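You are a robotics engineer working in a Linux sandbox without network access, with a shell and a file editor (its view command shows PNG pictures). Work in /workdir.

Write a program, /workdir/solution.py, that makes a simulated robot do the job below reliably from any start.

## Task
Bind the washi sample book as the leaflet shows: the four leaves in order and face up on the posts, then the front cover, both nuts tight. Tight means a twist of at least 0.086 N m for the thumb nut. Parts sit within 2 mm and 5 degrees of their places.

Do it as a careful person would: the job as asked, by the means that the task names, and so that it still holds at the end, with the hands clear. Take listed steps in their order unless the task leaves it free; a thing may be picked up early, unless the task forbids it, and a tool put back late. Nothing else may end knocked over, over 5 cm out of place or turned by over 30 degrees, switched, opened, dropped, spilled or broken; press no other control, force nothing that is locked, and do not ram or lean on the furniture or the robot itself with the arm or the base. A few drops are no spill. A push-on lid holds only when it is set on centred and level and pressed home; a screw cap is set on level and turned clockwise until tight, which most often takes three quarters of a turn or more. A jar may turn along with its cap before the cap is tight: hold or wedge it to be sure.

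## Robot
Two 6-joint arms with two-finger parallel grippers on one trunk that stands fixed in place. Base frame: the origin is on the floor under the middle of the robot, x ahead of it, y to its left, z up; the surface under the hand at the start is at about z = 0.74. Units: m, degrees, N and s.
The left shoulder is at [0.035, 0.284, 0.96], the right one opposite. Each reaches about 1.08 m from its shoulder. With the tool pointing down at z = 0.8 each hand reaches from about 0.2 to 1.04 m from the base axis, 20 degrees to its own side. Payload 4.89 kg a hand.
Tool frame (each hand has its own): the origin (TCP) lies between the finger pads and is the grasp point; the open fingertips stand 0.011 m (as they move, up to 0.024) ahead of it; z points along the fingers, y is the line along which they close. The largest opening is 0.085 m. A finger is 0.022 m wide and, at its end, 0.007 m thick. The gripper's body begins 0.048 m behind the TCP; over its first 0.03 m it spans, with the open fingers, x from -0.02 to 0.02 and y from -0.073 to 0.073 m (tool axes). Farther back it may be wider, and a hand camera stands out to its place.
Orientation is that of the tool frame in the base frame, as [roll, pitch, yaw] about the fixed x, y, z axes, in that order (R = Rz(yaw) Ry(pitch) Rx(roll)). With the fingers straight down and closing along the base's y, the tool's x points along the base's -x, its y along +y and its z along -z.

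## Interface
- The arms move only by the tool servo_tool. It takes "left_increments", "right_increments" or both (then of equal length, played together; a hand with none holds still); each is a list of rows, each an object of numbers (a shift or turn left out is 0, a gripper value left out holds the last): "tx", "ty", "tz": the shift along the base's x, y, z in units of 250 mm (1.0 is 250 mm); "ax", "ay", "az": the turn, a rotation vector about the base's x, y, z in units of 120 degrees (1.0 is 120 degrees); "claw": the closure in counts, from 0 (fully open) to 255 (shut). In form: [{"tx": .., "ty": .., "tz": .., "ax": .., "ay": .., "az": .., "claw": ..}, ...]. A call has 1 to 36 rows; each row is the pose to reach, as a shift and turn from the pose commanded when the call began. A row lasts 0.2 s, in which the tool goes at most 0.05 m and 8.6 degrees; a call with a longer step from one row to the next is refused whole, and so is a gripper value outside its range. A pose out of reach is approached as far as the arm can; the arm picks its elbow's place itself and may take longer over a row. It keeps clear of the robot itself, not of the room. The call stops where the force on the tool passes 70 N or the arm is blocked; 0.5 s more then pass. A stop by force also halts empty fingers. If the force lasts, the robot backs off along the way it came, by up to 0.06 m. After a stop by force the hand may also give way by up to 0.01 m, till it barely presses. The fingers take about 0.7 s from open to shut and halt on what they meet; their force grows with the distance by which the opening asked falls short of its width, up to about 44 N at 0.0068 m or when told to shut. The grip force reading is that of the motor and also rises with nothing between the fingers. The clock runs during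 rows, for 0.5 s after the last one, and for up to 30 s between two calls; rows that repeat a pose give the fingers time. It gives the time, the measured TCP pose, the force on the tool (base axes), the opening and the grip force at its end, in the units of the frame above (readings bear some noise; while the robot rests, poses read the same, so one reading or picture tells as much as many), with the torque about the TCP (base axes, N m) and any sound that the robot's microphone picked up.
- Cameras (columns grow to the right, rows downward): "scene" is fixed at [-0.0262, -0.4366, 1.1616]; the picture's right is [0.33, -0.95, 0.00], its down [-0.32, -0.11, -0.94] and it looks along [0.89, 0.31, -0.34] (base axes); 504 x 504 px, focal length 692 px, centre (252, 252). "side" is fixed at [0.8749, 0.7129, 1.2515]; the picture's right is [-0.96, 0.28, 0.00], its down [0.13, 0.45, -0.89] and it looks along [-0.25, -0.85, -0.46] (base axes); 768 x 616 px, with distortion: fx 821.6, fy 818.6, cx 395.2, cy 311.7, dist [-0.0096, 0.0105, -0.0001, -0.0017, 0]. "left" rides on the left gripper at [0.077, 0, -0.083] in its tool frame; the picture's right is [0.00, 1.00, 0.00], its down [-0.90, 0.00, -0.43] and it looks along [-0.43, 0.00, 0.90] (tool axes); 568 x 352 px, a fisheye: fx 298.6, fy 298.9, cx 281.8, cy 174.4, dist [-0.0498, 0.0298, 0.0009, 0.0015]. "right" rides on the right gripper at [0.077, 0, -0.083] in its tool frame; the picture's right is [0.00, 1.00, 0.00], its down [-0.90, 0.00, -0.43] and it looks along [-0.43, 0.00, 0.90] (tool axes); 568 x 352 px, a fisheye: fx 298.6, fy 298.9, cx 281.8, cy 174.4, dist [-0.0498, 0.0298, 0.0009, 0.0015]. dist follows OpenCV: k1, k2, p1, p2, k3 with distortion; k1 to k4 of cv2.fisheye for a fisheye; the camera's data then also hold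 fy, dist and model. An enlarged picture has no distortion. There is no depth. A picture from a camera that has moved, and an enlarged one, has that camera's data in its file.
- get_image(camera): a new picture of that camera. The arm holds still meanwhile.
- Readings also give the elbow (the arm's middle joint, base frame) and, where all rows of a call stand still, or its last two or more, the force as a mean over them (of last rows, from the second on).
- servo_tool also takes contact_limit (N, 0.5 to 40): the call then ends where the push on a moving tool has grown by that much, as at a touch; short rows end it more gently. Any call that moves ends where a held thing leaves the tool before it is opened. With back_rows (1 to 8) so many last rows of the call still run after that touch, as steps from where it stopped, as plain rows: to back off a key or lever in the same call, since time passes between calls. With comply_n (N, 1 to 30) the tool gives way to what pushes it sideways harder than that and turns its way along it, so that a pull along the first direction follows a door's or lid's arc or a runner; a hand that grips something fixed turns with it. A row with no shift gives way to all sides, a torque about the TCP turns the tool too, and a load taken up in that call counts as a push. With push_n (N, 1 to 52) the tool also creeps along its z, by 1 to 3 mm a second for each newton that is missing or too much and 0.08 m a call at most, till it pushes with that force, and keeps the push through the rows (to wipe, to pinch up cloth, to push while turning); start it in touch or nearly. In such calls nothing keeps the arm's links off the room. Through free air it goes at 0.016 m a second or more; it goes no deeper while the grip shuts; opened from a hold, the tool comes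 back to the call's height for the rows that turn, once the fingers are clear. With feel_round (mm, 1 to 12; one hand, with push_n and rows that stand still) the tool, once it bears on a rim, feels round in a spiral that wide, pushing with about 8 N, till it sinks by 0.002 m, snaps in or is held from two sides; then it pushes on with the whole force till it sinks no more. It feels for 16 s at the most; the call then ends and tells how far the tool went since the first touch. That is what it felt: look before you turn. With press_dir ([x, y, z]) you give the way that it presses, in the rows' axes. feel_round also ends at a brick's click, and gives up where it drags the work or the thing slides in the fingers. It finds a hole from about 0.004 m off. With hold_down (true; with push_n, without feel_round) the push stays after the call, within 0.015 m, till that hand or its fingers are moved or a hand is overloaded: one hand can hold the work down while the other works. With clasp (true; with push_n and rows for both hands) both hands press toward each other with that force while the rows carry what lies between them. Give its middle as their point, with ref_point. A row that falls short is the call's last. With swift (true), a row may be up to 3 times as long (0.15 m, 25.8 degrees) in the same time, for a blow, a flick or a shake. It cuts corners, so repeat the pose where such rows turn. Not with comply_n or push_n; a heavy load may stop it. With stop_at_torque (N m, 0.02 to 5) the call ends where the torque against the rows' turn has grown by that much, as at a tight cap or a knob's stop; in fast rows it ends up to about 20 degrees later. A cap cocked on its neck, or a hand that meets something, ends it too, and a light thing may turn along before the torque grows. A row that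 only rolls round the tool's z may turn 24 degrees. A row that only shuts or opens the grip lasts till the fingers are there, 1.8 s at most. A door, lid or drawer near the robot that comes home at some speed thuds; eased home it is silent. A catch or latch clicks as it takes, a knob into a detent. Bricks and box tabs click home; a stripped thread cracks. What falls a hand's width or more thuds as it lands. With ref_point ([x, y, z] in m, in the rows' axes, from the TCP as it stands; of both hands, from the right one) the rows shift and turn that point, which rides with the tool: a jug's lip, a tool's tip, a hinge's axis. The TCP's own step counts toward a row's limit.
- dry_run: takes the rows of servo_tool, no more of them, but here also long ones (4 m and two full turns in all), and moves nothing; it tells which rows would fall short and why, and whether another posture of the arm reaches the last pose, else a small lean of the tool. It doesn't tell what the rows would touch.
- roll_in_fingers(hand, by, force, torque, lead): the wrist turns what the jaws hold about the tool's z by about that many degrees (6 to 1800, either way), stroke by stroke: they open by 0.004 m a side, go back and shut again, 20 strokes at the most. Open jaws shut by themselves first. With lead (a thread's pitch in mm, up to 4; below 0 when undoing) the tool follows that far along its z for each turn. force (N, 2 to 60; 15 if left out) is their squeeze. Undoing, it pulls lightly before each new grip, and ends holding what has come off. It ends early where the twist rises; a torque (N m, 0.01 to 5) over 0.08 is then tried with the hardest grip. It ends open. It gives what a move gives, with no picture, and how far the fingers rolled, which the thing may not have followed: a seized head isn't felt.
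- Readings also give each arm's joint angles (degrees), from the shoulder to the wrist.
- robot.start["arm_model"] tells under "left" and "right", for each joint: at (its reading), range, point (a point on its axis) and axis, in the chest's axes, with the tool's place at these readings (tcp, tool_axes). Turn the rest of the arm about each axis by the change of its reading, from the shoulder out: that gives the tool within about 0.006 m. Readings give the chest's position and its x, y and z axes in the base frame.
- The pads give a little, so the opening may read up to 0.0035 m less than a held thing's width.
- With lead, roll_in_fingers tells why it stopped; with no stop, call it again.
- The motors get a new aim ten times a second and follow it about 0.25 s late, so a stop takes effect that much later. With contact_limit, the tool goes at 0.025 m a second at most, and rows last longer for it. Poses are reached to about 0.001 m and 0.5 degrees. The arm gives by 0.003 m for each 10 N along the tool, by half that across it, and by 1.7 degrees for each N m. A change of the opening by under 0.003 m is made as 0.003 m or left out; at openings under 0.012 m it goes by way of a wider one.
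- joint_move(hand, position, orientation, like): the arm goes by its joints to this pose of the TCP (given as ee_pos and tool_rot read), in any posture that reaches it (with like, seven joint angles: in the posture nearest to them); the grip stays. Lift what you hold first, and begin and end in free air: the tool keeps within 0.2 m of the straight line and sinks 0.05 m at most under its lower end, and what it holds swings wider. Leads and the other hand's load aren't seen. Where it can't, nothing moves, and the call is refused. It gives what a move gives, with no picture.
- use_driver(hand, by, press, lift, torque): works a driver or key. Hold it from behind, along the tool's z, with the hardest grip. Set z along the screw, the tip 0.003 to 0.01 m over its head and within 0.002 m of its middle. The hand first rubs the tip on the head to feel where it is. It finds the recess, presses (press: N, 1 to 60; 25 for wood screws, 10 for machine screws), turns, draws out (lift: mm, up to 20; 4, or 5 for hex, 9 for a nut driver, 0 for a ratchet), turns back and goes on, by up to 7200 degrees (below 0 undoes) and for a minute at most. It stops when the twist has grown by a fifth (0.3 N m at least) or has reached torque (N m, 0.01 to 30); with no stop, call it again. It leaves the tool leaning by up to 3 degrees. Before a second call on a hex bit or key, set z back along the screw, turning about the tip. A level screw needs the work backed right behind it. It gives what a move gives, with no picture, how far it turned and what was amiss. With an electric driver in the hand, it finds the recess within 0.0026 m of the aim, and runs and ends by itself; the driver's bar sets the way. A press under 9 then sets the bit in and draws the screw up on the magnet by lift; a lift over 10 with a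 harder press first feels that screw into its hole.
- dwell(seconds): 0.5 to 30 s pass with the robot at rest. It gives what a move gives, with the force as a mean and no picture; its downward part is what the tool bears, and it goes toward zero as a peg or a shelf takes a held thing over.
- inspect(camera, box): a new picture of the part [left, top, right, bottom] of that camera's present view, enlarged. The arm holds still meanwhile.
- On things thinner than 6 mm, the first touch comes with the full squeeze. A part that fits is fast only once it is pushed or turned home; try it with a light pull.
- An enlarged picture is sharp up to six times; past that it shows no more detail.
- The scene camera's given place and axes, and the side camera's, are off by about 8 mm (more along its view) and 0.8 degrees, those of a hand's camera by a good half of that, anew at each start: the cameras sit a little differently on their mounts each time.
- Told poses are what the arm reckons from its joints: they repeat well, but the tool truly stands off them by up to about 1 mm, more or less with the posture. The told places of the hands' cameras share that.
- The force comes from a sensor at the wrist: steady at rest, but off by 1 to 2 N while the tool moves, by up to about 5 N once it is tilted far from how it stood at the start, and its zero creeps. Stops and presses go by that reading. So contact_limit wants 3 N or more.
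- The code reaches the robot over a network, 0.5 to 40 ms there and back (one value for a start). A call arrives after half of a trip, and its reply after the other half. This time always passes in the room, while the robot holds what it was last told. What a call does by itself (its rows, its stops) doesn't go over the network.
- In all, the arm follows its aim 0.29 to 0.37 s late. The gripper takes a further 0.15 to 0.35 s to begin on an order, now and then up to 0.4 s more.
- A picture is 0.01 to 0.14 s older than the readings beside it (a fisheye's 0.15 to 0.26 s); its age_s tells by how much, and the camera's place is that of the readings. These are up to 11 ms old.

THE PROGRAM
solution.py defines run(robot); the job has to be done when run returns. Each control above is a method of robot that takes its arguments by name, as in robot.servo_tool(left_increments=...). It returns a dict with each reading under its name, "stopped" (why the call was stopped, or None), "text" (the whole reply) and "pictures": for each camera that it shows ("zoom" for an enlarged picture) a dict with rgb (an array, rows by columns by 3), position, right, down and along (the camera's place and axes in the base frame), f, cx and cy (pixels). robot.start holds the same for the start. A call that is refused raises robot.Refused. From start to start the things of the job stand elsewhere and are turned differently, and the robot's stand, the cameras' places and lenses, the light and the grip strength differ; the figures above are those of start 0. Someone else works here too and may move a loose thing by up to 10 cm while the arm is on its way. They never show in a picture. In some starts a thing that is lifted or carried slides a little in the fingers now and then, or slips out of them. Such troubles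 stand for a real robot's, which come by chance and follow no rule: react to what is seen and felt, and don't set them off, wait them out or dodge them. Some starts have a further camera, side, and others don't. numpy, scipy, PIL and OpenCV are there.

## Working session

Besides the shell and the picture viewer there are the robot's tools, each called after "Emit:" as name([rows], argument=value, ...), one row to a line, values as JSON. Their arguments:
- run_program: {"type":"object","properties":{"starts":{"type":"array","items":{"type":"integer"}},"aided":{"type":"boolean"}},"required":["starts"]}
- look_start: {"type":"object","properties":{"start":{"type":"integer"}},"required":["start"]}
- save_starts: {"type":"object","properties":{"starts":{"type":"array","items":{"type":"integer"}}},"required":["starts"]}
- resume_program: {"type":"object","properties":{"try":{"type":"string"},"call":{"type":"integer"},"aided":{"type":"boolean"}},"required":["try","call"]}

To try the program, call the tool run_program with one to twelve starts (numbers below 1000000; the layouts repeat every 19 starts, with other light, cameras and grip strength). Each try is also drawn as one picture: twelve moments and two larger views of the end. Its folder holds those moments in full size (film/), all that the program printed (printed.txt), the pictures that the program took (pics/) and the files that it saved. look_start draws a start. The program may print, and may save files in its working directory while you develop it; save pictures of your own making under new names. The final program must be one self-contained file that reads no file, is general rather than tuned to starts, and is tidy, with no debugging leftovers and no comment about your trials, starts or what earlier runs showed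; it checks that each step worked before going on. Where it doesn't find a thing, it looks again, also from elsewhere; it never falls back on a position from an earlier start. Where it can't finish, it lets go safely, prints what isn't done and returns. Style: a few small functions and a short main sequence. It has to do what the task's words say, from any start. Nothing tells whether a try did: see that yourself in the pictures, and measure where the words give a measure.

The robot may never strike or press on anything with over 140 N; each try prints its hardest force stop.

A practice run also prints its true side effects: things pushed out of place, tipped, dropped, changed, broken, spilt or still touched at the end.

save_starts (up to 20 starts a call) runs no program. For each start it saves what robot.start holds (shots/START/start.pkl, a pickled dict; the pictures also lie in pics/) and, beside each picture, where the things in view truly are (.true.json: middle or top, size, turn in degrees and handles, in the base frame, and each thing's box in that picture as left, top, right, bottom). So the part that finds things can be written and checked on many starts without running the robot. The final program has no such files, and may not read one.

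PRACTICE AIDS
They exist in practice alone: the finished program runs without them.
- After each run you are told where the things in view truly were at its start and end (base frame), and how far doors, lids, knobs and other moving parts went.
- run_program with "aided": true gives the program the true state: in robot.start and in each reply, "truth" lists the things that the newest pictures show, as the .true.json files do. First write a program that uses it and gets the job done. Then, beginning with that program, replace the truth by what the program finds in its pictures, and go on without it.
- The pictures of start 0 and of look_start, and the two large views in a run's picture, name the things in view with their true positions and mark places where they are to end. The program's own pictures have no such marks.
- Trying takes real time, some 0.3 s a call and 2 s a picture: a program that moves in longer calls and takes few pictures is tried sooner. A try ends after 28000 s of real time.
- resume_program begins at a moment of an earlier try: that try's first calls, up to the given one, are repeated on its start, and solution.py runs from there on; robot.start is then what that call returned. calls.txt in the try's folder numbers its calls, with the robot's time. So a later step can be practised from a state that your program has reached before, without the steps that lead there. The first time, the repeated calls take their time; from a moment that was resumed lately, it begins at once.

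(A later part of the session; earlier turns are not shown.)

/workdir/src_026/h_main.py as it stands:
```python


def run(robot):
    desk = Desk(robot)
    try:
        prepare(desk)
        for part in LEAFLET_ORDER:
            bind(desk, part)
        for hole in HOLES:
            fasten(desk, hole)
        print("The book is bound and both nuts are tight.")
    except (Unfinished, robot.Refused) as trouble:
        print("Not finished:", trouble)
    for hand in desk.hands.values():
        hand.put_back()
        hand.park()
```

```bash
cd /workdir && cat src/d_hand.py src/e_desk.py
```

```text
# ---------------------------------------------------------------- the hands

PARKS = {"left": (0.42, 0.40, 1.02), "right": (0.38, -0.40, 1.02)}
FIRST_JOINTS = {"left": (0.06, 0.42, 0.96), "right": (0.06, -0.42, 0.96)}
FULL_REACH, FULL_TWIST = 0.808, 168
MAT_GUESS = 0.748
CARRY = 32 * MM
WIDE, PLAY, SQUEEZE = 85 * MM, 12 * MM, 3.5 * MM


def downward(at, yaw):
    """A tool pose with the fingers down and the camera toward yaw."""
    return frame(at, yaw, 0, 180)


def finger_length(gap):
    """How far the fingertips stand ahead of the TCP."""
    return np.interp(gap / MM, [8, 18, 32, 50, 65, 85], [24.2, 24.3, 23.6, 21.2, 18.0, 11.4]) * MM


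def fingertips(gap):
    return np.array([[x * 11 * MM, y * gap / 2, finger_length(gap)] for x in (-1, 1) for y in (-1, 1)])


class Hand:
    """An arm with its gripper and camera. pose is where the tool is, aim where it was sent."""

    def __init__(self, robot, side):
        self.robot, self.side = robot, side
        self.read(robot.start)
        self.aim, self.asked = self.pose, WIDE
        picture = robot.start["pictures"][side]
        camera = frame(picture["position"])
        camera[:3, :3] = Rotation.from_matrix(np.c_[picture["right"], picture["down"], picture["along"]]).as_matrix()
        self.lens, self.mount = View(picture, camera), inverse(self.pose) @ camera
        self.mat, self.stop = MAT_GUESS, ""
        self.held = self.home = None

    def read(self, reply):
        roll, pitch, yaw = reply[self.side + "_tool_rot"]
        self.pose = frame(reply[self.side + "_ee_pos"], yaw, pitch, roll)
        self.gap = reply[self.side + "_finger_gap"]
        self.reply = reply  #D

    def level(self, pose, height):
        """A pose laid level at a height over the mat, as this arm reckons it."""
        return frame((*pose[:2, 3], self.mat + height), heading(pose))

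    def clearance(self, pose):
        """How high the fingertips are over the mat at a pose of the tool."""
        return apply(pose, fingertips(self.gap))[:, 2].min() - self.mat

    def posture(self, pose):
        """How far the arm stretches for a pose, its bearing, and the last joint's twist."""
        offset = 0.134 if self.side == "left" else -0.134
        wrist = pose[:3, 3] - 0.2419 * pose[:3, 2] - FIRST_JOINTS[self.side]
        bearing = np.arctan2(wrist[1], wrist[0]) + np.arcsin(offset / max(np.hypot(*wrist[:2]), 0.14))
        across = np.array([-np.sin(bearing), np.cos(bearing), 0])
        reach = np.linalg.norm(wrist - 0.1 * unit(np.cross(pose[:3, 2], across)) + offset * across)
        return reach, np.degrees(bearing), wrapped(heading(pose) - 180 - np.degrees(bearing))

    def twisted(self, at, twist):
        """The downward pose at a point that gives the last joint this twist."""
        return downward(at, self.posture(downward(at, 0))[1] + 180 + twist)

    def strain(self, poses):
        """Grows toward the arm's limits, and is over 1 where a pose is beyond them."""
        postures = np.array([self.posture(pose) for pose in poses])
        return max(postures[:, 0].max() / FULL_REACH, 0.5 + 0.5 * abs(postures[:, 2]).max() / FULL_TWIST)

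    def path(self, goal, pace):
        """Poses from the present aim to a goal, turning the way that keeps the last joint in its range."""
        turn = sum(self.posture(goal)[1:]) - sum(self.posture(self.aim)[1:])
        if abs(wrapped(turn)) < 4:
            turn = wrapped(turn)
        rest = Rotation.from_matrix(self.aim[:3, :3].T @ (frame(yaw=-turn) @ goal)[:3, :3]).as_rotvec()
        shift = goal[:3, 3] - self.aim[:3, 3]
        rows = max(np.linalg.norm(shift) / pace, (abs(turn) + np.degrees(np.linalg.norm(rest))) / 8.3)
        speeds = np.ones(1) if rows <= 1 else np.r_[1 / 3, 2 / 3, np.ones(int(rows)), 2 / 3, 1 / 3]
        poses = []
        for share in np.cumsum(speeds) / speeds.sum():
            poses.append(frame(yaw=share * turn) @ self.aim @ screw(np.r_[0, 0, 0, share * rest]))
            poses[-1][:3, 3] = self.aim[:3, 3] + share * shift
        return poses

    def play(self, poses, gap=None, **options):
        """Goes through poses in one call; true if nothing stopped the hand."""
        rows = []
        for pose in poses:
            turn = Rotation.from_matrix(pose[:3, :3] @ self.aim[:3, :3].T).as_rotvec(degrees=True)
            values = np.r_[(pose[:3, 3] - self.aim[:3, 3]) / 0.25, turn / 120].tolist()
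            rows.append(dict(zip(("tx", "ty", "tz", "ax", "ay", "az"), values)))
        if gap is not None:
            self.asked = gap
            rows[0]["claw"] = int(np.clip((85.2 - gap / MM) / 0.3345, 0, 255))
        reply = self.robot.servo_tool(**{self.side + "_increments": rows}, **options)
        self.read(reply)
        self.stop = reply["stopped"] or ""
        arrived = not self.stop and not any("out of reach" in key for key in reply)
        self.aim = poses[-1] if arrived else self.pose
        if not arrived: log("   STOP", self.side, reply["time"], self.stop[:110] or "SHORT", "off", (self.pose[:3, 3] - poses[-1][:3, 3]) / MM, sense(self))  #D
        return arrived

    def move(self, goal, gap=None, pace=45 * MM, rest=0, **options):
        poses = self.path(goal, pace) + [goal] * rest
        return all(self.play(poses[k:k + 36], gap, **options) for k in range(0, len(poses), 36))

    def roll(self, degrees, step, lead=0.0, **options):
        """Turns clockwise about the tool's own axis, advancing by lead for each turn."""
        angles = np.linspace(0, degrees, int(abs(degrees) / step) + 2)[1:]
        return self.play([self.aim @ frame((0, 0, lead * angle / 360), angle) for angle in angles], **options)

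    def rise(self, height, pace=45 * MM):
        """Goes straight up till the TCP is at least that high."""
        if self.aim[2, 3] < height:
            self.move(lifted(self.aim, height - self.aim[2, 3]), pace=pace)

    def lower(self, depth, pace=2 * MM):
        """Goes straight down; true if it met nothing on the way."""
        start = self.aim
        free = self.move(lifted(start, -depth), pace=pace, rest=1, contact_limit=3)
        if not free:
            self.aim = lifted(start, self.pose[2, 3] - start[2, 3])
        return free

    def set_gap(self, gap):
        self.play([self.aim] * 4, gap)

    def holding(self):
        return self.gap > self.asked + 1.5 * MM

    def take(self, place, width, home):
        """Closes on a part that lies between the fingers and lifts it; false if they did not close on it."""
        self.set_gap(width - SQUEEZE)
        log("gripped", "nut" if width < 0.03 else "sheet", "%.1f" % ((self.gap - width) / MM), sense(self))  #D
        if abs(self.gap - width) > 1.8 * MM:
            self.set_gap(width + PLAY / 2)
            return False
        self.home, self.held = home, inverse(self.pose) @ place
        self.rise(self.aim[2, 3] + CARRY - self.clearance(self.pose), 10 * MM)
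        return True

    def carry(self, goal):
        """Brings the held part to rest at a pose; true if it is still in the fingers."""
        if self.holding():
            self.move(goal @ inverse(self.held), pace=30 * MM, rest=2)
        return self.holding()

    def aim_load(self, goal):
        """Brings the held part to a pose and takes out the error with which the arm arrives."""
        self.carry(goal)
        for _ in range(3):
            error = (goal - self.pose @ self.held)[:3, 3]
            log("   aim", error / MM, "yaw %.2f" % wrapped(heading(goal) - heading(self.pose @ self.held)))  #D
            if np.linalg.norm(error[:2]) < 0.5 * MM:
                break
            self.move(frame(error * [1, 1, 0]) @ self.aim, rest=1)

    def let_go(self):
        self.set_gap(min(self.gap + PLAY, WIDE))

    def put_back(self):
        """Sets down what the hand still holds where it belongs, and goes clear."""
        if self.holding():
            self.rise(self.aim[2, 3] + CARRY + 10 * MM - self.clearance(self.pose), 10 * MM)
            if self.carry(self.level(self.home, CARRY + 20 * MM)):
                self.lower((self.pose @ self.held)[2, 3] - self.home[2, 3], 3 * MM)
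                self.let_go()
        self.rise(self.mat + 0.08)

    def park(self):
        if np.linalg.norm(self.aim[:3, 3] - PARKS[self.side]) > 0.02:
            self.rise(self.mat + 0.11)
            self.move(downward(PARKS[self.side], 180))

    def look(self, points=None):
        """A picture by the hand's camera, enlarged round the points if some are given."""
        if points is None:
            picture = self.robot.get_image(camera=self.side)["pictures"][self.side]
        else:
            pixels = self.lens.project(points, self.pose @ self.mount)
            size = np.array(self.lens.rgb.shape[1::-1])
            low = np.clip(pixels.min(0) - 14, 0, size - 40)
            box = np.r_[low, np.clip(pixels.max(0) + 14, low + 40, size)].astype(int).tolist()
            picture = self.robot.inspect(camera=self.side, box=box)["pictures"]["zoom"]
        keep(self, picture)  #D
        return View(picture, self.pose @ self.mount)


# ---------------------------------------------------------------- finding things

SURVEYS = [("left", (0.70, 0.12, 1.02), 135), ("right", (0.52, -0.08, 1.02), 135),
           ("left", (0.62, 0.02, 1.04), 200), ("right", (0.46, -0.20, 1.04), 180),
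           ("left", (0.72, 0.20, 1.00), 100), ("right", (0.50, 0.00, 1.02), 240)]
TIPPINGS = [(0, 0), (0, -16), (0, 16), (-8, 0), (8, 0)]
ATTEMPTS = 12


class Unfinished(Exception):
    pass


class Desk:
    """The hands, and what is known of the things before them. book is the back cover's pose."""

    def __init__(self, robot):
        self.hands = {side: Hand(robot, side) for side in ("left", "right")}
        self.views, self.surveys = [], 0
        self.book, self.bound, self.homes = None, [BACK], {}

    def height(self):
        """How high the top of the stack is over the mat."""
        return sum(part.thickness for part in self.bound)

    def travel(self, hand, goal, gap=WIDE):
        """Brings an empty hand to rest at a pose over the work, with the other one out of its way."""
        self.hands["left" if hand.side == "right" else "right"].park()
        hand.rise(min(goal[2, 3], hand.mat + 0.06))
        hand.move(goal, gap, rest=2)

    def survey(self):
        side, at, yaw = SURVEYS[self.surveys % len(SURVEYS)]
        self.surveys += 1
        hand = self.hands[side]
        self.travel(hand, downward(at, yaw))
        self.views.insert(0, (hand.look(), hand.mat))

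    def sightings(self, part):
        """Rough poses of a part: from the wide pictures at hand, then from new ones taken elsewhere."""
        for view, mat in self.views[:2]:
            yield from spot(view, mat, part)
        for _ in SURVEYS:
            self.survey()
            yield from spot(*self.views[0], part)


def spot(view, mat, part):
    """The places on the mat where a wide picture shows a part."""
    middle = view.pose[:2, 3] + 0.15 * unit(view.pose[:2, 2])
    poses = search(view, part, frame((*middle, mat + (3 if part is BACK else 11) * MM)), 0.42)
    log("spot", part.name, [(fmt(p), round(float(resemblance(view, part, p)), 2)) for p in poses])  #D
    surroundings = (part.points + 12 * MM * part.normals)[part.side < 4]
    return [pose for pose in poses if (part.round or recognised(view, part, pose))
            and cluttered(view, apply(pose, surroundings)).mean() < 0.8][:3 if part.round else 1]


def either_way(back):
    """The two poses of the back cover that have the same outline."""
    return back, back @ frame((0, -8 * MM, 0), 180)


def post_contrast(view, back):
    """How much the places of the posts stand out from the back cover's colour."""
    shafts = HOLES[:, None] + np.outer(np.arange(2, 8), [0, 0, MM])
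    plain = np.median(view.colours(view.project(apply(back, BACK.plain))), axis=0)
    return np.mean(1 - likeness(view.colours(view.project(apply(back, shafts))), plain))


def measure(view, part, guess, heights, tippings=(None,)):
    """A sheet's exact pose near a guess, or None. Its top is at about one of the heights, and it is tipped about
    as one of the tippings (pitch and roll) says; for None it is taken to be level."""
    starts = [pose for height in heights for pose in search(view, part, frame((*guess[:2, 3], height)), 25 * MM, 1)]
    starts.sort(key=lambda pose: -resemblance(view, part, pose))
    best, best_share = None, 0
    for tipping, start in itertools.product(tippings, starts):
        pose, shares = fit(view, part, start @ frame((0, 0, 0), 0, *tipping or (0, 0)), lean=FREE if tipping else LEVEL)
        log("  measure", part.name, fmt(pose), shares, "like %.2f" % resemblance(view, part, pose), recognised(view, part, pose))  #D
        if outlined(shares) and shares.mean() > best_share and recognised(view, part, pose):
            best, best_share = pose, shares.mean()
        if best_share > 0.75:
            break
    return best


def see_book(desk, hand, view, guess):
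    """Takes the book's pose from its top sheet and the tips of its posts; false if it is not near the guess."""
    top = measure(view, desk.bound[-1], guess, [hand.mat + desk.height()])
    if top is None or abs(top[2, 3] - hand.mat - desk.height()) > 3 * MM:
        return False
    if desk.bound[-1] is BACK:
        top = max(either_way(top), key=lambda pose: pose[:3, 0] @ desk.book[:3, 0])
    length = BACK.thickness + POST_HEIGHT - desk.height()
    tips = apply(levelled(top), HOLES + [0, 0, length])
    for tip in tips:
        found, margin = find_post(view, tip, length)
        log("  post", (found - tip) / MM, "margin %.2f" % margin)  #D
        if margin > 1.5 and np.linalg.norm(found - tip) < 1.5 * MM:
            tip[:] = found
    spine = frame(tips.mean(0), np.degrees(np.arctan2(*(tips[1] - tips[0])[1::-1])))
    log("  book", fmt(desk.book), "->", fmt(spine @ frame(-HOLES.mean(0) - [0, 0, POST_HEIGHT])))  #D
    desk.book = spine @ frame(-HOLES.mean(0) - [0, 0, POST_HEIGHT])
    return True


def book_viewpoint(hand, book):
    """A tool pose from which the camera sees the whole book, clear of the fingers."""
    above = hand.level(book, 64 * MM)
    poses = [above @ downward((0, 0, 0), yaw) @ frame((-45 * MM, 0, 0)) for yaw in (-90, 90)]
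    return min(poses, key=lambda pose: hand.strain([pose]))


def check_book(desk, guess):
    """Looks at the book with an empty hand; true if it is near the guess."""
    hand = min(desk.hands.values(), key=lambda hand: hand.strain([book_viewpoint(hand, guess)]))
    desk.travel(hand, book_viewpoint(hand, guess))
    return see_book(desk, hand, hand.look(apply(hand.level(guess, desk.height()), 1.3 * BACK.points)), guess)


def obstruction(desk, view, footprint):
    """0 where the fingers have room to go down on some points, and more the less room they have."""
    to_posts = np.linalg.norm(footprint[:, None, :2] - apply(desk.book, HOLES)[:, :2], axis=-1)
    return cluttered(view, footprint).mean() + np.interp(to_posts.min() / MM, [6, 13], [1, 0])


def take_stock(desk):
    """When things may have moved: empties the hands, forgets the old wide pictures and finds the book again."""
    log("RECOVER")  #D
    for hand in desk.hands.values():
        hand.put_back()
    desk.views = []
    if not check_book(desk, desk.book):
        desk.survey()
        for guess in spot(*desk.views[0], desk.bound[-1]):
            if distance(guess, desk.book) < 0.15:
                check_book(desk, guess)


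def calibrate(desk, hand, guess):
    """Finds how the camera sits on a hand, and how high the mat is, by looking at the back cover from three sides
    and touching it. Gives the cover's pose, or None."""
    seen, back = [], hand.level(guess, BACK.thickness)
    for twist in (-80, 0, 80):
        above = hand.twisted(apply(hand.level(back, 63 * MM), (0, -4 * MM, 0)), twist)
        desk.travel(hand, above @ frame((-20 * MM, -35 * MM, 0)) if twist else above)
        view = hand.look(apply(back, 1.2 * BACK.points))
        back = measure(view, BACK, back, back[2, 3] + np.array([0, -12, 12]) * MM, [(0, 0)])
        if back is None:
            return None
        back = max(either_way(back), key=lambda pose: post_contrast(view, pose))
        seen.append(Edges(view, BACK, back, 0.5 * MM))
        if not twist:
            hand.set_gap(NUT.width)
            if hand.lower(60 * MM, 3 * MM):
                return None
            height = hand.pose[2, 3] - finger_length(NUT.width)
    start = frame((*back[:2, 3], height), heading(back))

    def errors(x):
        return np.concatenate([edges.errors(start @ screw(x[6:]), edges.view.pose @ screw(x[:6])) for edges in seen])

    x = np.zeros(12)
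    for scale in (20, 5, 1, 0.5):
        x = solve(errors, x, [0.01] * 6 + [0.03, 0.03, 1e-7, 0.002, 0.002, 0.2], scale)
    log("calib", hand.side, x[:3] / MM, np.degrees(x[3:6]), fmt(start @ screw(x[6:])), np.percentile(abs(errors(x)), [50, 80, 95]))  #D
    if np.percentile(abs(errors(x)), 80) > 1.5:
        return None
    hand.mount, hand.mat = hand.mount @ screw(x[:6]), height - BACK.thickness
    return levelled(start @ screw(x[6:]))


def prepare(desk):
    for hand in desk.hands.values():
        backs = (calibrate(desk, hand, guess) for guess in desk.sightings(BACK))
        desk.book = next((back for back in backs if back is not None), None)
        if desk.book is None:
            raise Unfinished("the back cover was not found")
    desk.views = []
```

```bash
cd /workdir && cat src/f_sheets.py src/g_nuts.py src/h_main.py
```

```text
# ---------------------------------------------------------------- putting sheets on the posts

BITE = 5 * MM
PUSH = 35 * MM


def sheet_grip(part, flip, lean, along):
    """The tool's pose in a sheet's frame: across its width, with the fingertips just below it."""
    tool = downward((0, 0, 0), flip) @ frame(pitch=lean)
    tips = apply(tool, fingertips(part.width))
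    return frame((along * MM - tips[:, 0].mean(), 0, -BITE - tips[:, 2].min())) @ tool


def beside(desk, hand, grip):
    """Where to hold a sheet so that the camera shows it and the book together."""
    camera = grip @ hand.mount
    in_focus = camera[0, 3] - (camera[2, 3] + CARRY) * camera[0, 2] / camera[2, 2] + 8 * MM * np.sign(grip[0, 0])
    return hand.level(desk.book, CARRY + BITE) @ frame((-in_focus, -78 * MM, 0))


def lack_of_room(desk, hand, view, place, along):
    """0 where the fingers can go down on both sides of a sheet and past it."""
    footprint = apply(place, grid(range(along - 12, along + 13, 4), [-36, -33, -30, -27, 27, 30, 33, 36]))
    return obstruction(desk, view, footprint) + 0.1 * (footprint[:, 2].min() < hand.mat + BITE + 1 * MM)


def plan_grip(desk, part, place, hands, view=None):
    """The hand and the grip that serve best both where a sheet lies and over the book.
    Where the fingers cannot go down past the sheet, the tool leans: their corners still bite its edges."""
    def cost(hand, flip, lean, along):
        grip = sheet_grip(part, flip, lean, along)
        stations = [hand.level(place, 0), hand.level(place, 60 * MM), desk.book, beside(desk, hand, grip)]
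        strain = hand.strain([pose @ grip for pose in stations])
        upright = crowding[along] > 0.03 and abs(lean) < 18
        return (1000 * max(strain - 1, 0) + strain + abs(lean) / (20 if lean < 0 else 40) + abs(along) / 100
                + 5 * crowding[along] + 3 * upright)

    spots = [along for along in range(-52, 53, 13) if part.tab is None or abs(along - part.tab) > 29]
    crowding = {along: lack_of_room(desk, hands[0], view, place, along) if view else 0 for along in spots}
    choices = [(hand, flip, lean, along) for hand in hands for flip in (0, 180) for lean in range(-30, 31, 6) for along in spots]
    hand, *grip = min(choices, key=lambda choice: cost(*choice))
    log("plan" if view else "preplan", part.name, hand.side, *grip, "%.2f" % cost(hand, *grip), np.array(list(crowding.values())))  #D
    return hand, sheet_grip(part, *grip)


def find_sheet(desk, part):
    """Brings a hand over a sheet; gives the hand, its picture and the sheet's pose."""
    for guess in desk.sightings(part):
        hand, grip = plan_grip(desk, part, guess, list(desk.hands.values()))
        desk.travel(hand, hand.level(guess, 57 * MM) @ grip)
        view = hand.look(apply(guess, 1.4 * part.points))
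        place = measure(view, part, guess, hand.mat + np.array([16, 9, 2]) * MM, TIPPINGS)
        if place is not None:
            return hand, view, levelled(place) if tilt(place) < 1.5 else place
    raise Unfinished(f"the {part.name} was not found")


def pick_sheet(desk, hand, part, view, place, home):
    """Takes a sheet by its long edges; false if it lies so that the fingers do not get it."""
    on_rest = abs(apply(place, HOLES) - apply(home, HOLES)).max() < 6 * MM and place[2, 3] > hand.mat + 12 * MM
    roll = np.arcsin(place[2, 1])
    width = part.width * np.cos(roll) + part.thickness * abs(np.sin(roll))
    low_edge = lifted(place @ frame(roll=-np.degrees(roll)), -part.width / 2 * abs(np.sin(roll)))
    tool = low_edge @ plan_grip(desk, part, low_edge, [hand], None if on_rest else view)[1]
    depth = CARRY - hand.clearance(tool)
    hand.move(lifted(tool, depth), width + (PLAY if on_rest else 7 * MM), rest=2)
    hand.lower(depth, 4 * MM)
    return hand.take(place, width, home)


def push_sheet(desk, hand, view, place):
    """Pushes a sheet that the fingers did not get, downhill or toward bare mat, by an edge that they can reach."""
    def cost(side):
        room = grid(range(-80, 81, 8), range(-42, 43, 6)) - PUSH * unit(side)
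        room = room[np.any(abs(room[:, :2]) > [72 * MM, 27 * MM], axis=1)]
        return cluttered(view, apply(place, room)).sum() / 300 - 2 * place[2, :3] @ unit(side)

    for side in sorted([*grid([-70, 70], [0]), *grid([0], [-30, 25])], key=cost):
        way = -unit(place[:3, :3] @ side * [1, 1, 0])
        start = apply(place, side) - 16 * MM * way + [0, 0, finger_length(0) - 2.5 * MM]
        tool = min((downward(start, heading(place) + yaw) for yaw in range(0, 360, 90)), key=lambda pose: hand.strain([pose]))
        depth = CARRY - start[2] + finger_length(0) + hand.mat
        desk.travel(hand, lifted(tool, depth), 0)
        hand.lower(depth, 3 * MM)
        log("PUSH", side / MM, "%.1f" % ((hand.pose[2, 3] - start[2]) / MM))  #D
        if hand.pose[2, 3] < start[2] + 1.5 * MM:
            hand.move(frame((PUSH + 5 * MM) * way) @ hand.aim, pace=5 * MM, contact_limit=6)
            return


def thread_sheet(desk, hand, part):
    """Lowers the held sheet over the posts and lets it go there; false if that did not work."""
    for _ in range(4):
        askew = abs(hand.held[1, 2]) > np.sin(np.radians(7))
        if askew or not hand.carry(beside(desk, hand, inverse(hand.held))):
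            return False
        sheet = hand.pose @ hand.held
        view = hand.look(np.r_[apply(sheet, part.points), apply(hand.level(desk.book, desk.height()), BACK.points)])
        sheet = measure(view, part, sheet, [sheet[2, 3]], TIPPINGS)
        if sheet is None or not see_book(desk, hand, view, desk.book):
            return False
        log("held", fmt(hand.held), "->", fmt(inverse(hand.pose) @ sheet))  #D
        hand.held = inverse(hand.pose) @ sheet
        if not hand.carry(lifted(desk.book, POST_HEIGHT + part.thickness + 10 * MM)):
            return False
        hand.aim_load(lifted(desk.book, POST_HEIGHT + part.thickness + 2.5 * MM))
        hand.lower(hand.clearance(hand.pose) - desk.height() - 1 * MM)
        below_tips = desk.book[2, 3] + POST_HEIGHT - (hand.pose @ hand.held)[2, 3] + part.thickness
        log("lowered", "%.1f" % (below_tips / MM), sense(hand))  #D
        if hand.holding() and below_tips > 1.8 * MM:
            hand.let_go()
            return True
        hand.rise(hand.aim[2, 3] + 12 * MM, 5 * MM)
    return False


def lies_on_stack(desk, hand, part, pose):
    if pose is None:
        return False
    error = inverse(hand.level(desk.book, desk.height() + part.thickness)) @ pose
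    log("on stack?", fmt(error))  #D
    return np.linalg.norm(error[:2, 3]) < 5 * MM and abs(error[2, 3]) < 2 * MM and tilt(error) < 2 and abs(heading(error)) < 5


def see_bound(desk, hand, part):
    """Backs off from a sheet that was let go, and looks whether it has dropped into its place."""
    hand.move(lifted(hand.aim, 35 * MM), pace=15 * MM, rest=2)
    expected = hand.level(desk.book, desk.height() + part.thickness)
    view = hand.look(apply(expected, 1.1 * part.points))
    return lies_on_stack(desk, hand, part, measure(view, part, expected, [expected[2, 3]]))


def bind(desk, part):
    for _ in range(ATTEMPTS):
        hand, view, place = find_sheet(desk, part)
        home = desk.homes.setdefault(part, place)
        if lies_on_stack(desk, hand, part, place):
            break
        if not pick_sheet(desk, hand, part, view, place, home):
            push_sheet(desk, hand, view, place)
        elif thread_sheet(desk, hand, part) and see_bound(desk, hand, part):
            break
        take_stock(desk)
    else:
        raise Unfinished(f"the {part.name} could not be put on the posts")
    desk.bound.append(part)


# ---------------------------------------------------------------- screwing on the nuts

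NUT_BITE = 6.5 * MM
PITCH = 0.8 * MM
TIGHT = 0.125


def post_tip(desk, hole):
    return apply(desk.book, hole + [0, 0, POST_HEIGHT])


def places_on_cover(desk):
    return [desk.book @ frame(at) for at in grid([-45, 0, 45], [0])]


def over_nut(nut):
    """Where the TCP is when the fingers hold a nut by its upper part."""
    return nut[:3, 3] + [0, 0, finger_length(NUT.width) - NUT_BITE]


def see_nut(view, guess):
    """An upright nut's pose close to a guess, or None."""
    nut, shares = fit_nut(view, guess)
    log("  nut", fmt(guess), "->", fmt(nut), shares)  #D
    return nut if shares.min() > 0.6 else None


def floor_under(desk, hand, pose):
    """The level frame under a pose: on the front cover, or else on the mat."""
    on_cover = np.all(abs((inverse(desk.book) @ pose)[:2, 3]) < [70 * MM, 26 * MM])
    return hand.level(frame(pose[:3, 3]), desk.height() if on_cover else 0)


def look_down(desk, hand, guess, other_post):
    """Looks at a place from straight above; gives the picture, and a nut that is not on the other post or None."""
    floor = floor_under(desk, hand, guess)
    desk.travel(hand, hand.twisted(floor[:3, 3] + [0, 0, 0.17], 0) @ frame(pitch=25) @ frame(-hand.mount[:3, 3]))
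    view = hand.look(apply(floor, 4 * NUT.points))
    return view, next((nut for nut in nuts_below(view, floor, 35 * MM) if distance(nut, other_post) > 6 * MM), None)


def find_nut(desk, hole, suspects):
    """Looks for a nut for a post, first at the suspected places; gives the hand, its picture and the nut's pose."""
    other_post = desk.book @ frame(hole * [-1, 1, 1])
    for guess in itertools.chain(suspects, desk.sightings(NUT), places_on_cover(desk)):
        if distance(guess, other_post) < 14 * MM:
            continue
        hand = min(desk.hands.values(), key=lambda hand: hand.strain(
            [hand.twisted(at, 0) for at in (guess[:3, 3], post_tip(desk, hole))] + [book_viewpoint(hand, desk.book)]))
        view, nut = look_down(desk, hand, guess, other_post)
        if nut is not None and distance(nut, guess) > 12 * MM:
            view, nut = look_down(desk, hand, nut, other_post)
        if nut is not None:
            return hand, view, nut
    raise Unfinished("no nut was found")


def axis_heading(nut):
    """Where the flat face of a lying nut looks."""
    return np.degrees(np.arctan2(nut[1, 2], nut[0, 2]))


def plan_nut_grip(desk, hand, view, nut):
    """Where the fingers have most room to take a nut. Gives the pose it would have standing, the tool's and its width."""
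    def cost(yaw, width, offset):
        tool = downward(top, yaw) @ frame((offset * MM, 0, 0))
        beside_nut = np.outer([-1, 1], width / 2 / MM + np.array([4, 8, 12])).flat
        return (obstruction(desk, view, apply(tool, grid(range(-12, 13, 4), list(beside_nut))))
                + abs(hand.posture(tool)[2]) / 2000 + abs(offset) / 150 + (hand.strain([tool]) > 1))

    top = floor_under(desk, hand, nut @ frame((0, 0, -NUT.thickness / 2)))[:3, 3] + [0, 0, NUT.thickness]
    if tilt(nut) < 45:
        ways = [(heading(hand.twisted(top, twist)), NUT.width) for twist in range(-165, 166, 15)]
    else:
        ways = [(axis_heading(nut) + 90 * k, NUT.thickness if k % 2 else NUT.width) for k in range(4)]
    yaw, width, offset = min(((*way, offset) for way in ways for offset in (0, -6, 6)), key=lambda choice: cost(*choice))
    log("nutgrip %.0f %.0f %d cost %.2f" % (yaw, width / MM, offset, cost(yaw, width, offset)))  #D
    return frame(top, yaw), downward(over_nut(frame(top)), yaw) @ frame((offset * MM, 0, 0)), width


def stands_upright(hand, nut):
    """Seen aslant, a nut's bore lies in the middle of its rim only if its flat face is up."""
    view = hand.look(apply(nut, 3 * NUT.points))
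    return any(see_nut(view, lifted(nut, rise * MM)) is not None for rise in (0, 6, -6))


def pick_nut(hand, place, tool, width, home):
    hand.move(lifted(tool, 20 * MM), width + PLAY, rest=1)
    hand.lower(20 * MM, 5 * MM)
    return hand.take(place, width, home)


def tip_over(desk, nut, yaw):
    """Gives a nut that lies on its side or upside down a quarter turn toward upright."""
    def tool(height, yaw, lean):
        return (downward(middle + [0, 0, height], yaw) @ frame(pitch=lean)
                @ frame((-3 * MM, 0, 1 * MM - finger_length(NUT.width))))

    lying = tilt(nut) > 45
    middle = apply(nut, (0, 0, -KNURL / 2 if lying else KNURL / 2 - NUT.thickness))
    grip = tool(0, axis_heading(nut) if lying else yaw, -30)
    hand, release = min(((hand, tool(CARRY, heading(hand.twisted(middle, twist)), 50))
                         for hand in desk.hands.values() for twist in (-90, 90)),
                        key=lambda choice: choice[0].strain([grip, choice[1]]))
    log("TIP", hand.side, fmt(nut), "%.2f" % hand.strain([grip, release]))  #D
    desk.travel(hand, lifted(grip, 30 * MM), NUT.width + PLAY)
    hand.lower(30 * MM, 4 * MM)
    if hand.take(frame(middle), NUT.width, frame(middle)) and hand.carry(release @ hand.held):
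        hand.lower(hand.clearance(hand.pose), 3 * MM)
        hand.let_go()


def set_nut(desk, hand, hole):
    """Sets the held nut on a post and lets it go; gives its pose there, or None."""
    viewpoint = book_viewpoint(hand, desk.book)
    if not hand.carry(viewpoint @ hand.held):
        return None
    if not see_book(desk, hand, hand.look(apply(hand.level(desk.book, desk.height()), 1.3 * BACK.points)), desk.book):
        return None
    tip, length = post_tip(desk, hole), BACK.thickness + POST_HEIGHT - desk.height()
    for _ in range(4):
        if not hand.carry(frame(tip, heading(viewpoint)) @ frame((-16 * MM, 0, NUT.thickness + 6 * MM))):
            return None
        view = hand.look(np.r_[apply(hand.pose @ hand.held, NUT.points), tip + NUT.points])
        nut, (found, margin) = see_nut(view, hand.pose @ hand.held), find_post(view, tip, length)
        log("  post", (found - tip) / MM, "margin %.2f" % margin)  #D
        if nut is None or margin < 1.4:
            return None
        tip = found
        hand.held = inverse(hand.pose) @ nut @ frame(yaw=heading(viewpoint) - heading(nut))
        log("held", fmt(hand.held))  #D
        hand.aim_load(frame(tip + [0, 0, NUT.thickness + 2.5 * MM], heading(viewpoint)))
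        hand.lower(8 * MM, 1.5 * MM)
        nut = hand.pose @ hand.held
        sunk = tip[2] + NUT.thickness - nut[2, 3]
        log("set", "sunk %.2f" % (sunk / MM), (nut[:2, 3] - tip[:2]) / MM, sense(hand))  #D
        if hand.holding() and sunk > 1 * MM:
            hand.let_go()
            return nut
        hand.rise(hand.aim[2, 3] + 6 * MM)
    return None


def stroke(hand, nut, gap, press, degrees, step, torque):
    """Turns a nut once by the wrist. The press keeps the book from turning along. True if the torque was reached."""
    hand.move(downward(over_nut(nut), heading(hand.aim)), rest=1)
    hand.set_gap(gap)
    hand.play([lifted(hand.aim, -press)] * 2)
    log("  pressed", fmt(hand.pose), sense(hand))  #D
    start = heading(hand.pose)  #D
    hand.roll(degrees, step, PITCH, stop_at_torque=torque)
    reached = "torque" in hand.stop
    log("  turned %.0f" % ((start - heading(hand.pose)) % 360), reached, fmt(hand.pose), sense(hand))  #D
    hand.play([hand.pose] * 4, NUT.width + PLAY)
    return reached


def screw_down(desk, hand, nut):
    """Runs a nut down its post and tightens it; true once it is seen to be seated and has twice borne the torque."""
    seat = hand.mat + desk.height() + NUT.thickness
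    seated, proofs, misses = False, 0, 0
    for _ in range(24):
        hand.move(downward(over_nut(nut), heading(hand.aim)), NUT.width + PLAY)
        for twist in (155, 100, 45):
            hand.roll(hand.posture(hand.aim)[2] - twist, 23)
            hand.move(hand.aim, rest=1)
            seen = see_nut(hand.look(apply(nut, 1.3 * NUT.points)), levelled(nut))
            if seen is not None:
                break
        if seen is None or tilt(seen) > 12:
            return False
        nut = seen
        log("nut over seat %.2f" % ((nut[2, 3] - seat) / MM), "seated", seated, "proofs", proofs)  #D
        if nut[2, 3] > seat + 1.5 * MM:
            seated, proofs = False, 0
        if proofs == 2:
            return True
        if not seated:
            seated = stroke(hand, nut, NUT.width - SQUEEZE, 4.5 * MM, twist + 150, 8.5, 0.06)
        elif stroke(hand, nut, 0, 7 * MM, 45, 3, TIGHT if misses < 4 else 0.85 * TIGHT):
            proofs += 1
        else:
            misses += 1
    return False


def fasten(desk, hole):
    """Screws a nut onto a post. A nut that has fallen over is first brought to a free place and set upright there."""
    suspects = []
    for _ in range(ATTEMPTS):
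        hand, view, found = find_nut(desk, hole, suspects)
        place, tool, width = plan_nut_grip(desk, hand, view, found)
        home = desk.homes.setdefault(NUT, place)
        desk.travel(hand, lifted(tool, 35 * MM), 50 * MM)
        upright, on_post = tilt(found) < 45 and stands_upright(hand, place), None
        if not upright and distance(place, home) < 25 * MM:
            tip_over(desk, found, heading(place))
        elif upright and distance(place, desk.book @ frame(hole)) < 4 * MM:
            on_post = lifted(place, 4 * MM)
        elif pick_nut(hand, place, tool, width, home) and upright:
            on_post = set_nut(desk, hand, hole)
        tight = on_post is not None and screw_down(desk, hand, on_post)
        last_place = hand.pose
        take_stock(desk)
        if tight:
            return
        suspects = [last_place, *places_on_cover(desk)] if upright else [home, place]
    raise Unfinished("a nut could not be screwed tight")


def run(robot):
    desk = Desk(robot)
    to_do = [f"the {part.name} on the posts" for part in LEAFLET_ORDER] + ["the first nut", "the second nut"]
    try:
        prepare(desk)
        for part in LEAFLET_ORDER:
            bind(desk, part)
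            to_do.pop(0)
        for hole in HOLES:
            fasten(desk, hole)
            to_do.pop(0)
        print("The book is bound and both nuts are tight.")
    except (Unfinished, robot.Refused) as trouble:
        print(f"Stopped: {trouble}. Not done: {', '.join(to_do)}.")
    for hand in desk.hands.values():
        hand.put_back()
        hand.park()
```

```bash
cd /workdir && ls runs/030_start26 runs/030_start26/film | head -60
```

```text
runs/030_start26:
calls.txt
film
film.png
log.txt
p001_survey.pkl
p002_calibrate.pkl
p003_calibrate.pkl
p004_calibrate.pkl
p005_calibrate.pkl
p006_calibrate.pkl
p007_calibrate.pkl
p008_survey.pkl
p009_find_sheet.pkl
p010_check_book.pkl
p011_survey.pkl
p012_find_sheet.pkl
p013_thread_sheet.pkl
p014_see_bound.pkl
p015_find_sheet.pkl
p016_thread_sheet.pkl
p017_see_bound.pkl
p018_find_sheet.pkl
p019_thread_sheet.pkl
p020_see_bound.pkl
p021_survey.pkl
p022_survey.pkl
p023_find_sheet.pkl
p024_thread_sheet.pkl
p025_see_bound.pkl
p026_find_sheet.pkl
p027_check_book.pkl
p028_survey.pkl
p029_find_sheet.pkl
p030_thread_sheet.pkl
p031_see_bound.pkl
p032_look_down.pkl
p033_stands_upright.pkl
p034_set_nut.pkl
p035_set_nut.pkl
p036_screw_down.pkl
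p037_screw_down.pkl
p038_screw_down.pkl
p039_screw_down.pkl
p040_screw_down.pkl
p041_screw_down.pkl
p042_screw_down.pkl
p043_screw_down.pkl
p044_screw_down.pkl
p045_screw_down.pkl
p046_screw_down.pkl
p047_check_book.pkl
p048_survey.pkl
p049_look_down.pkl
p050_stands_upright.pkl
p051_set_nut.pkl
p052_set_nut.pkl
p053_screw_down.pkl
p054_screw_down.pkl
p055_screw_down.pkl
```

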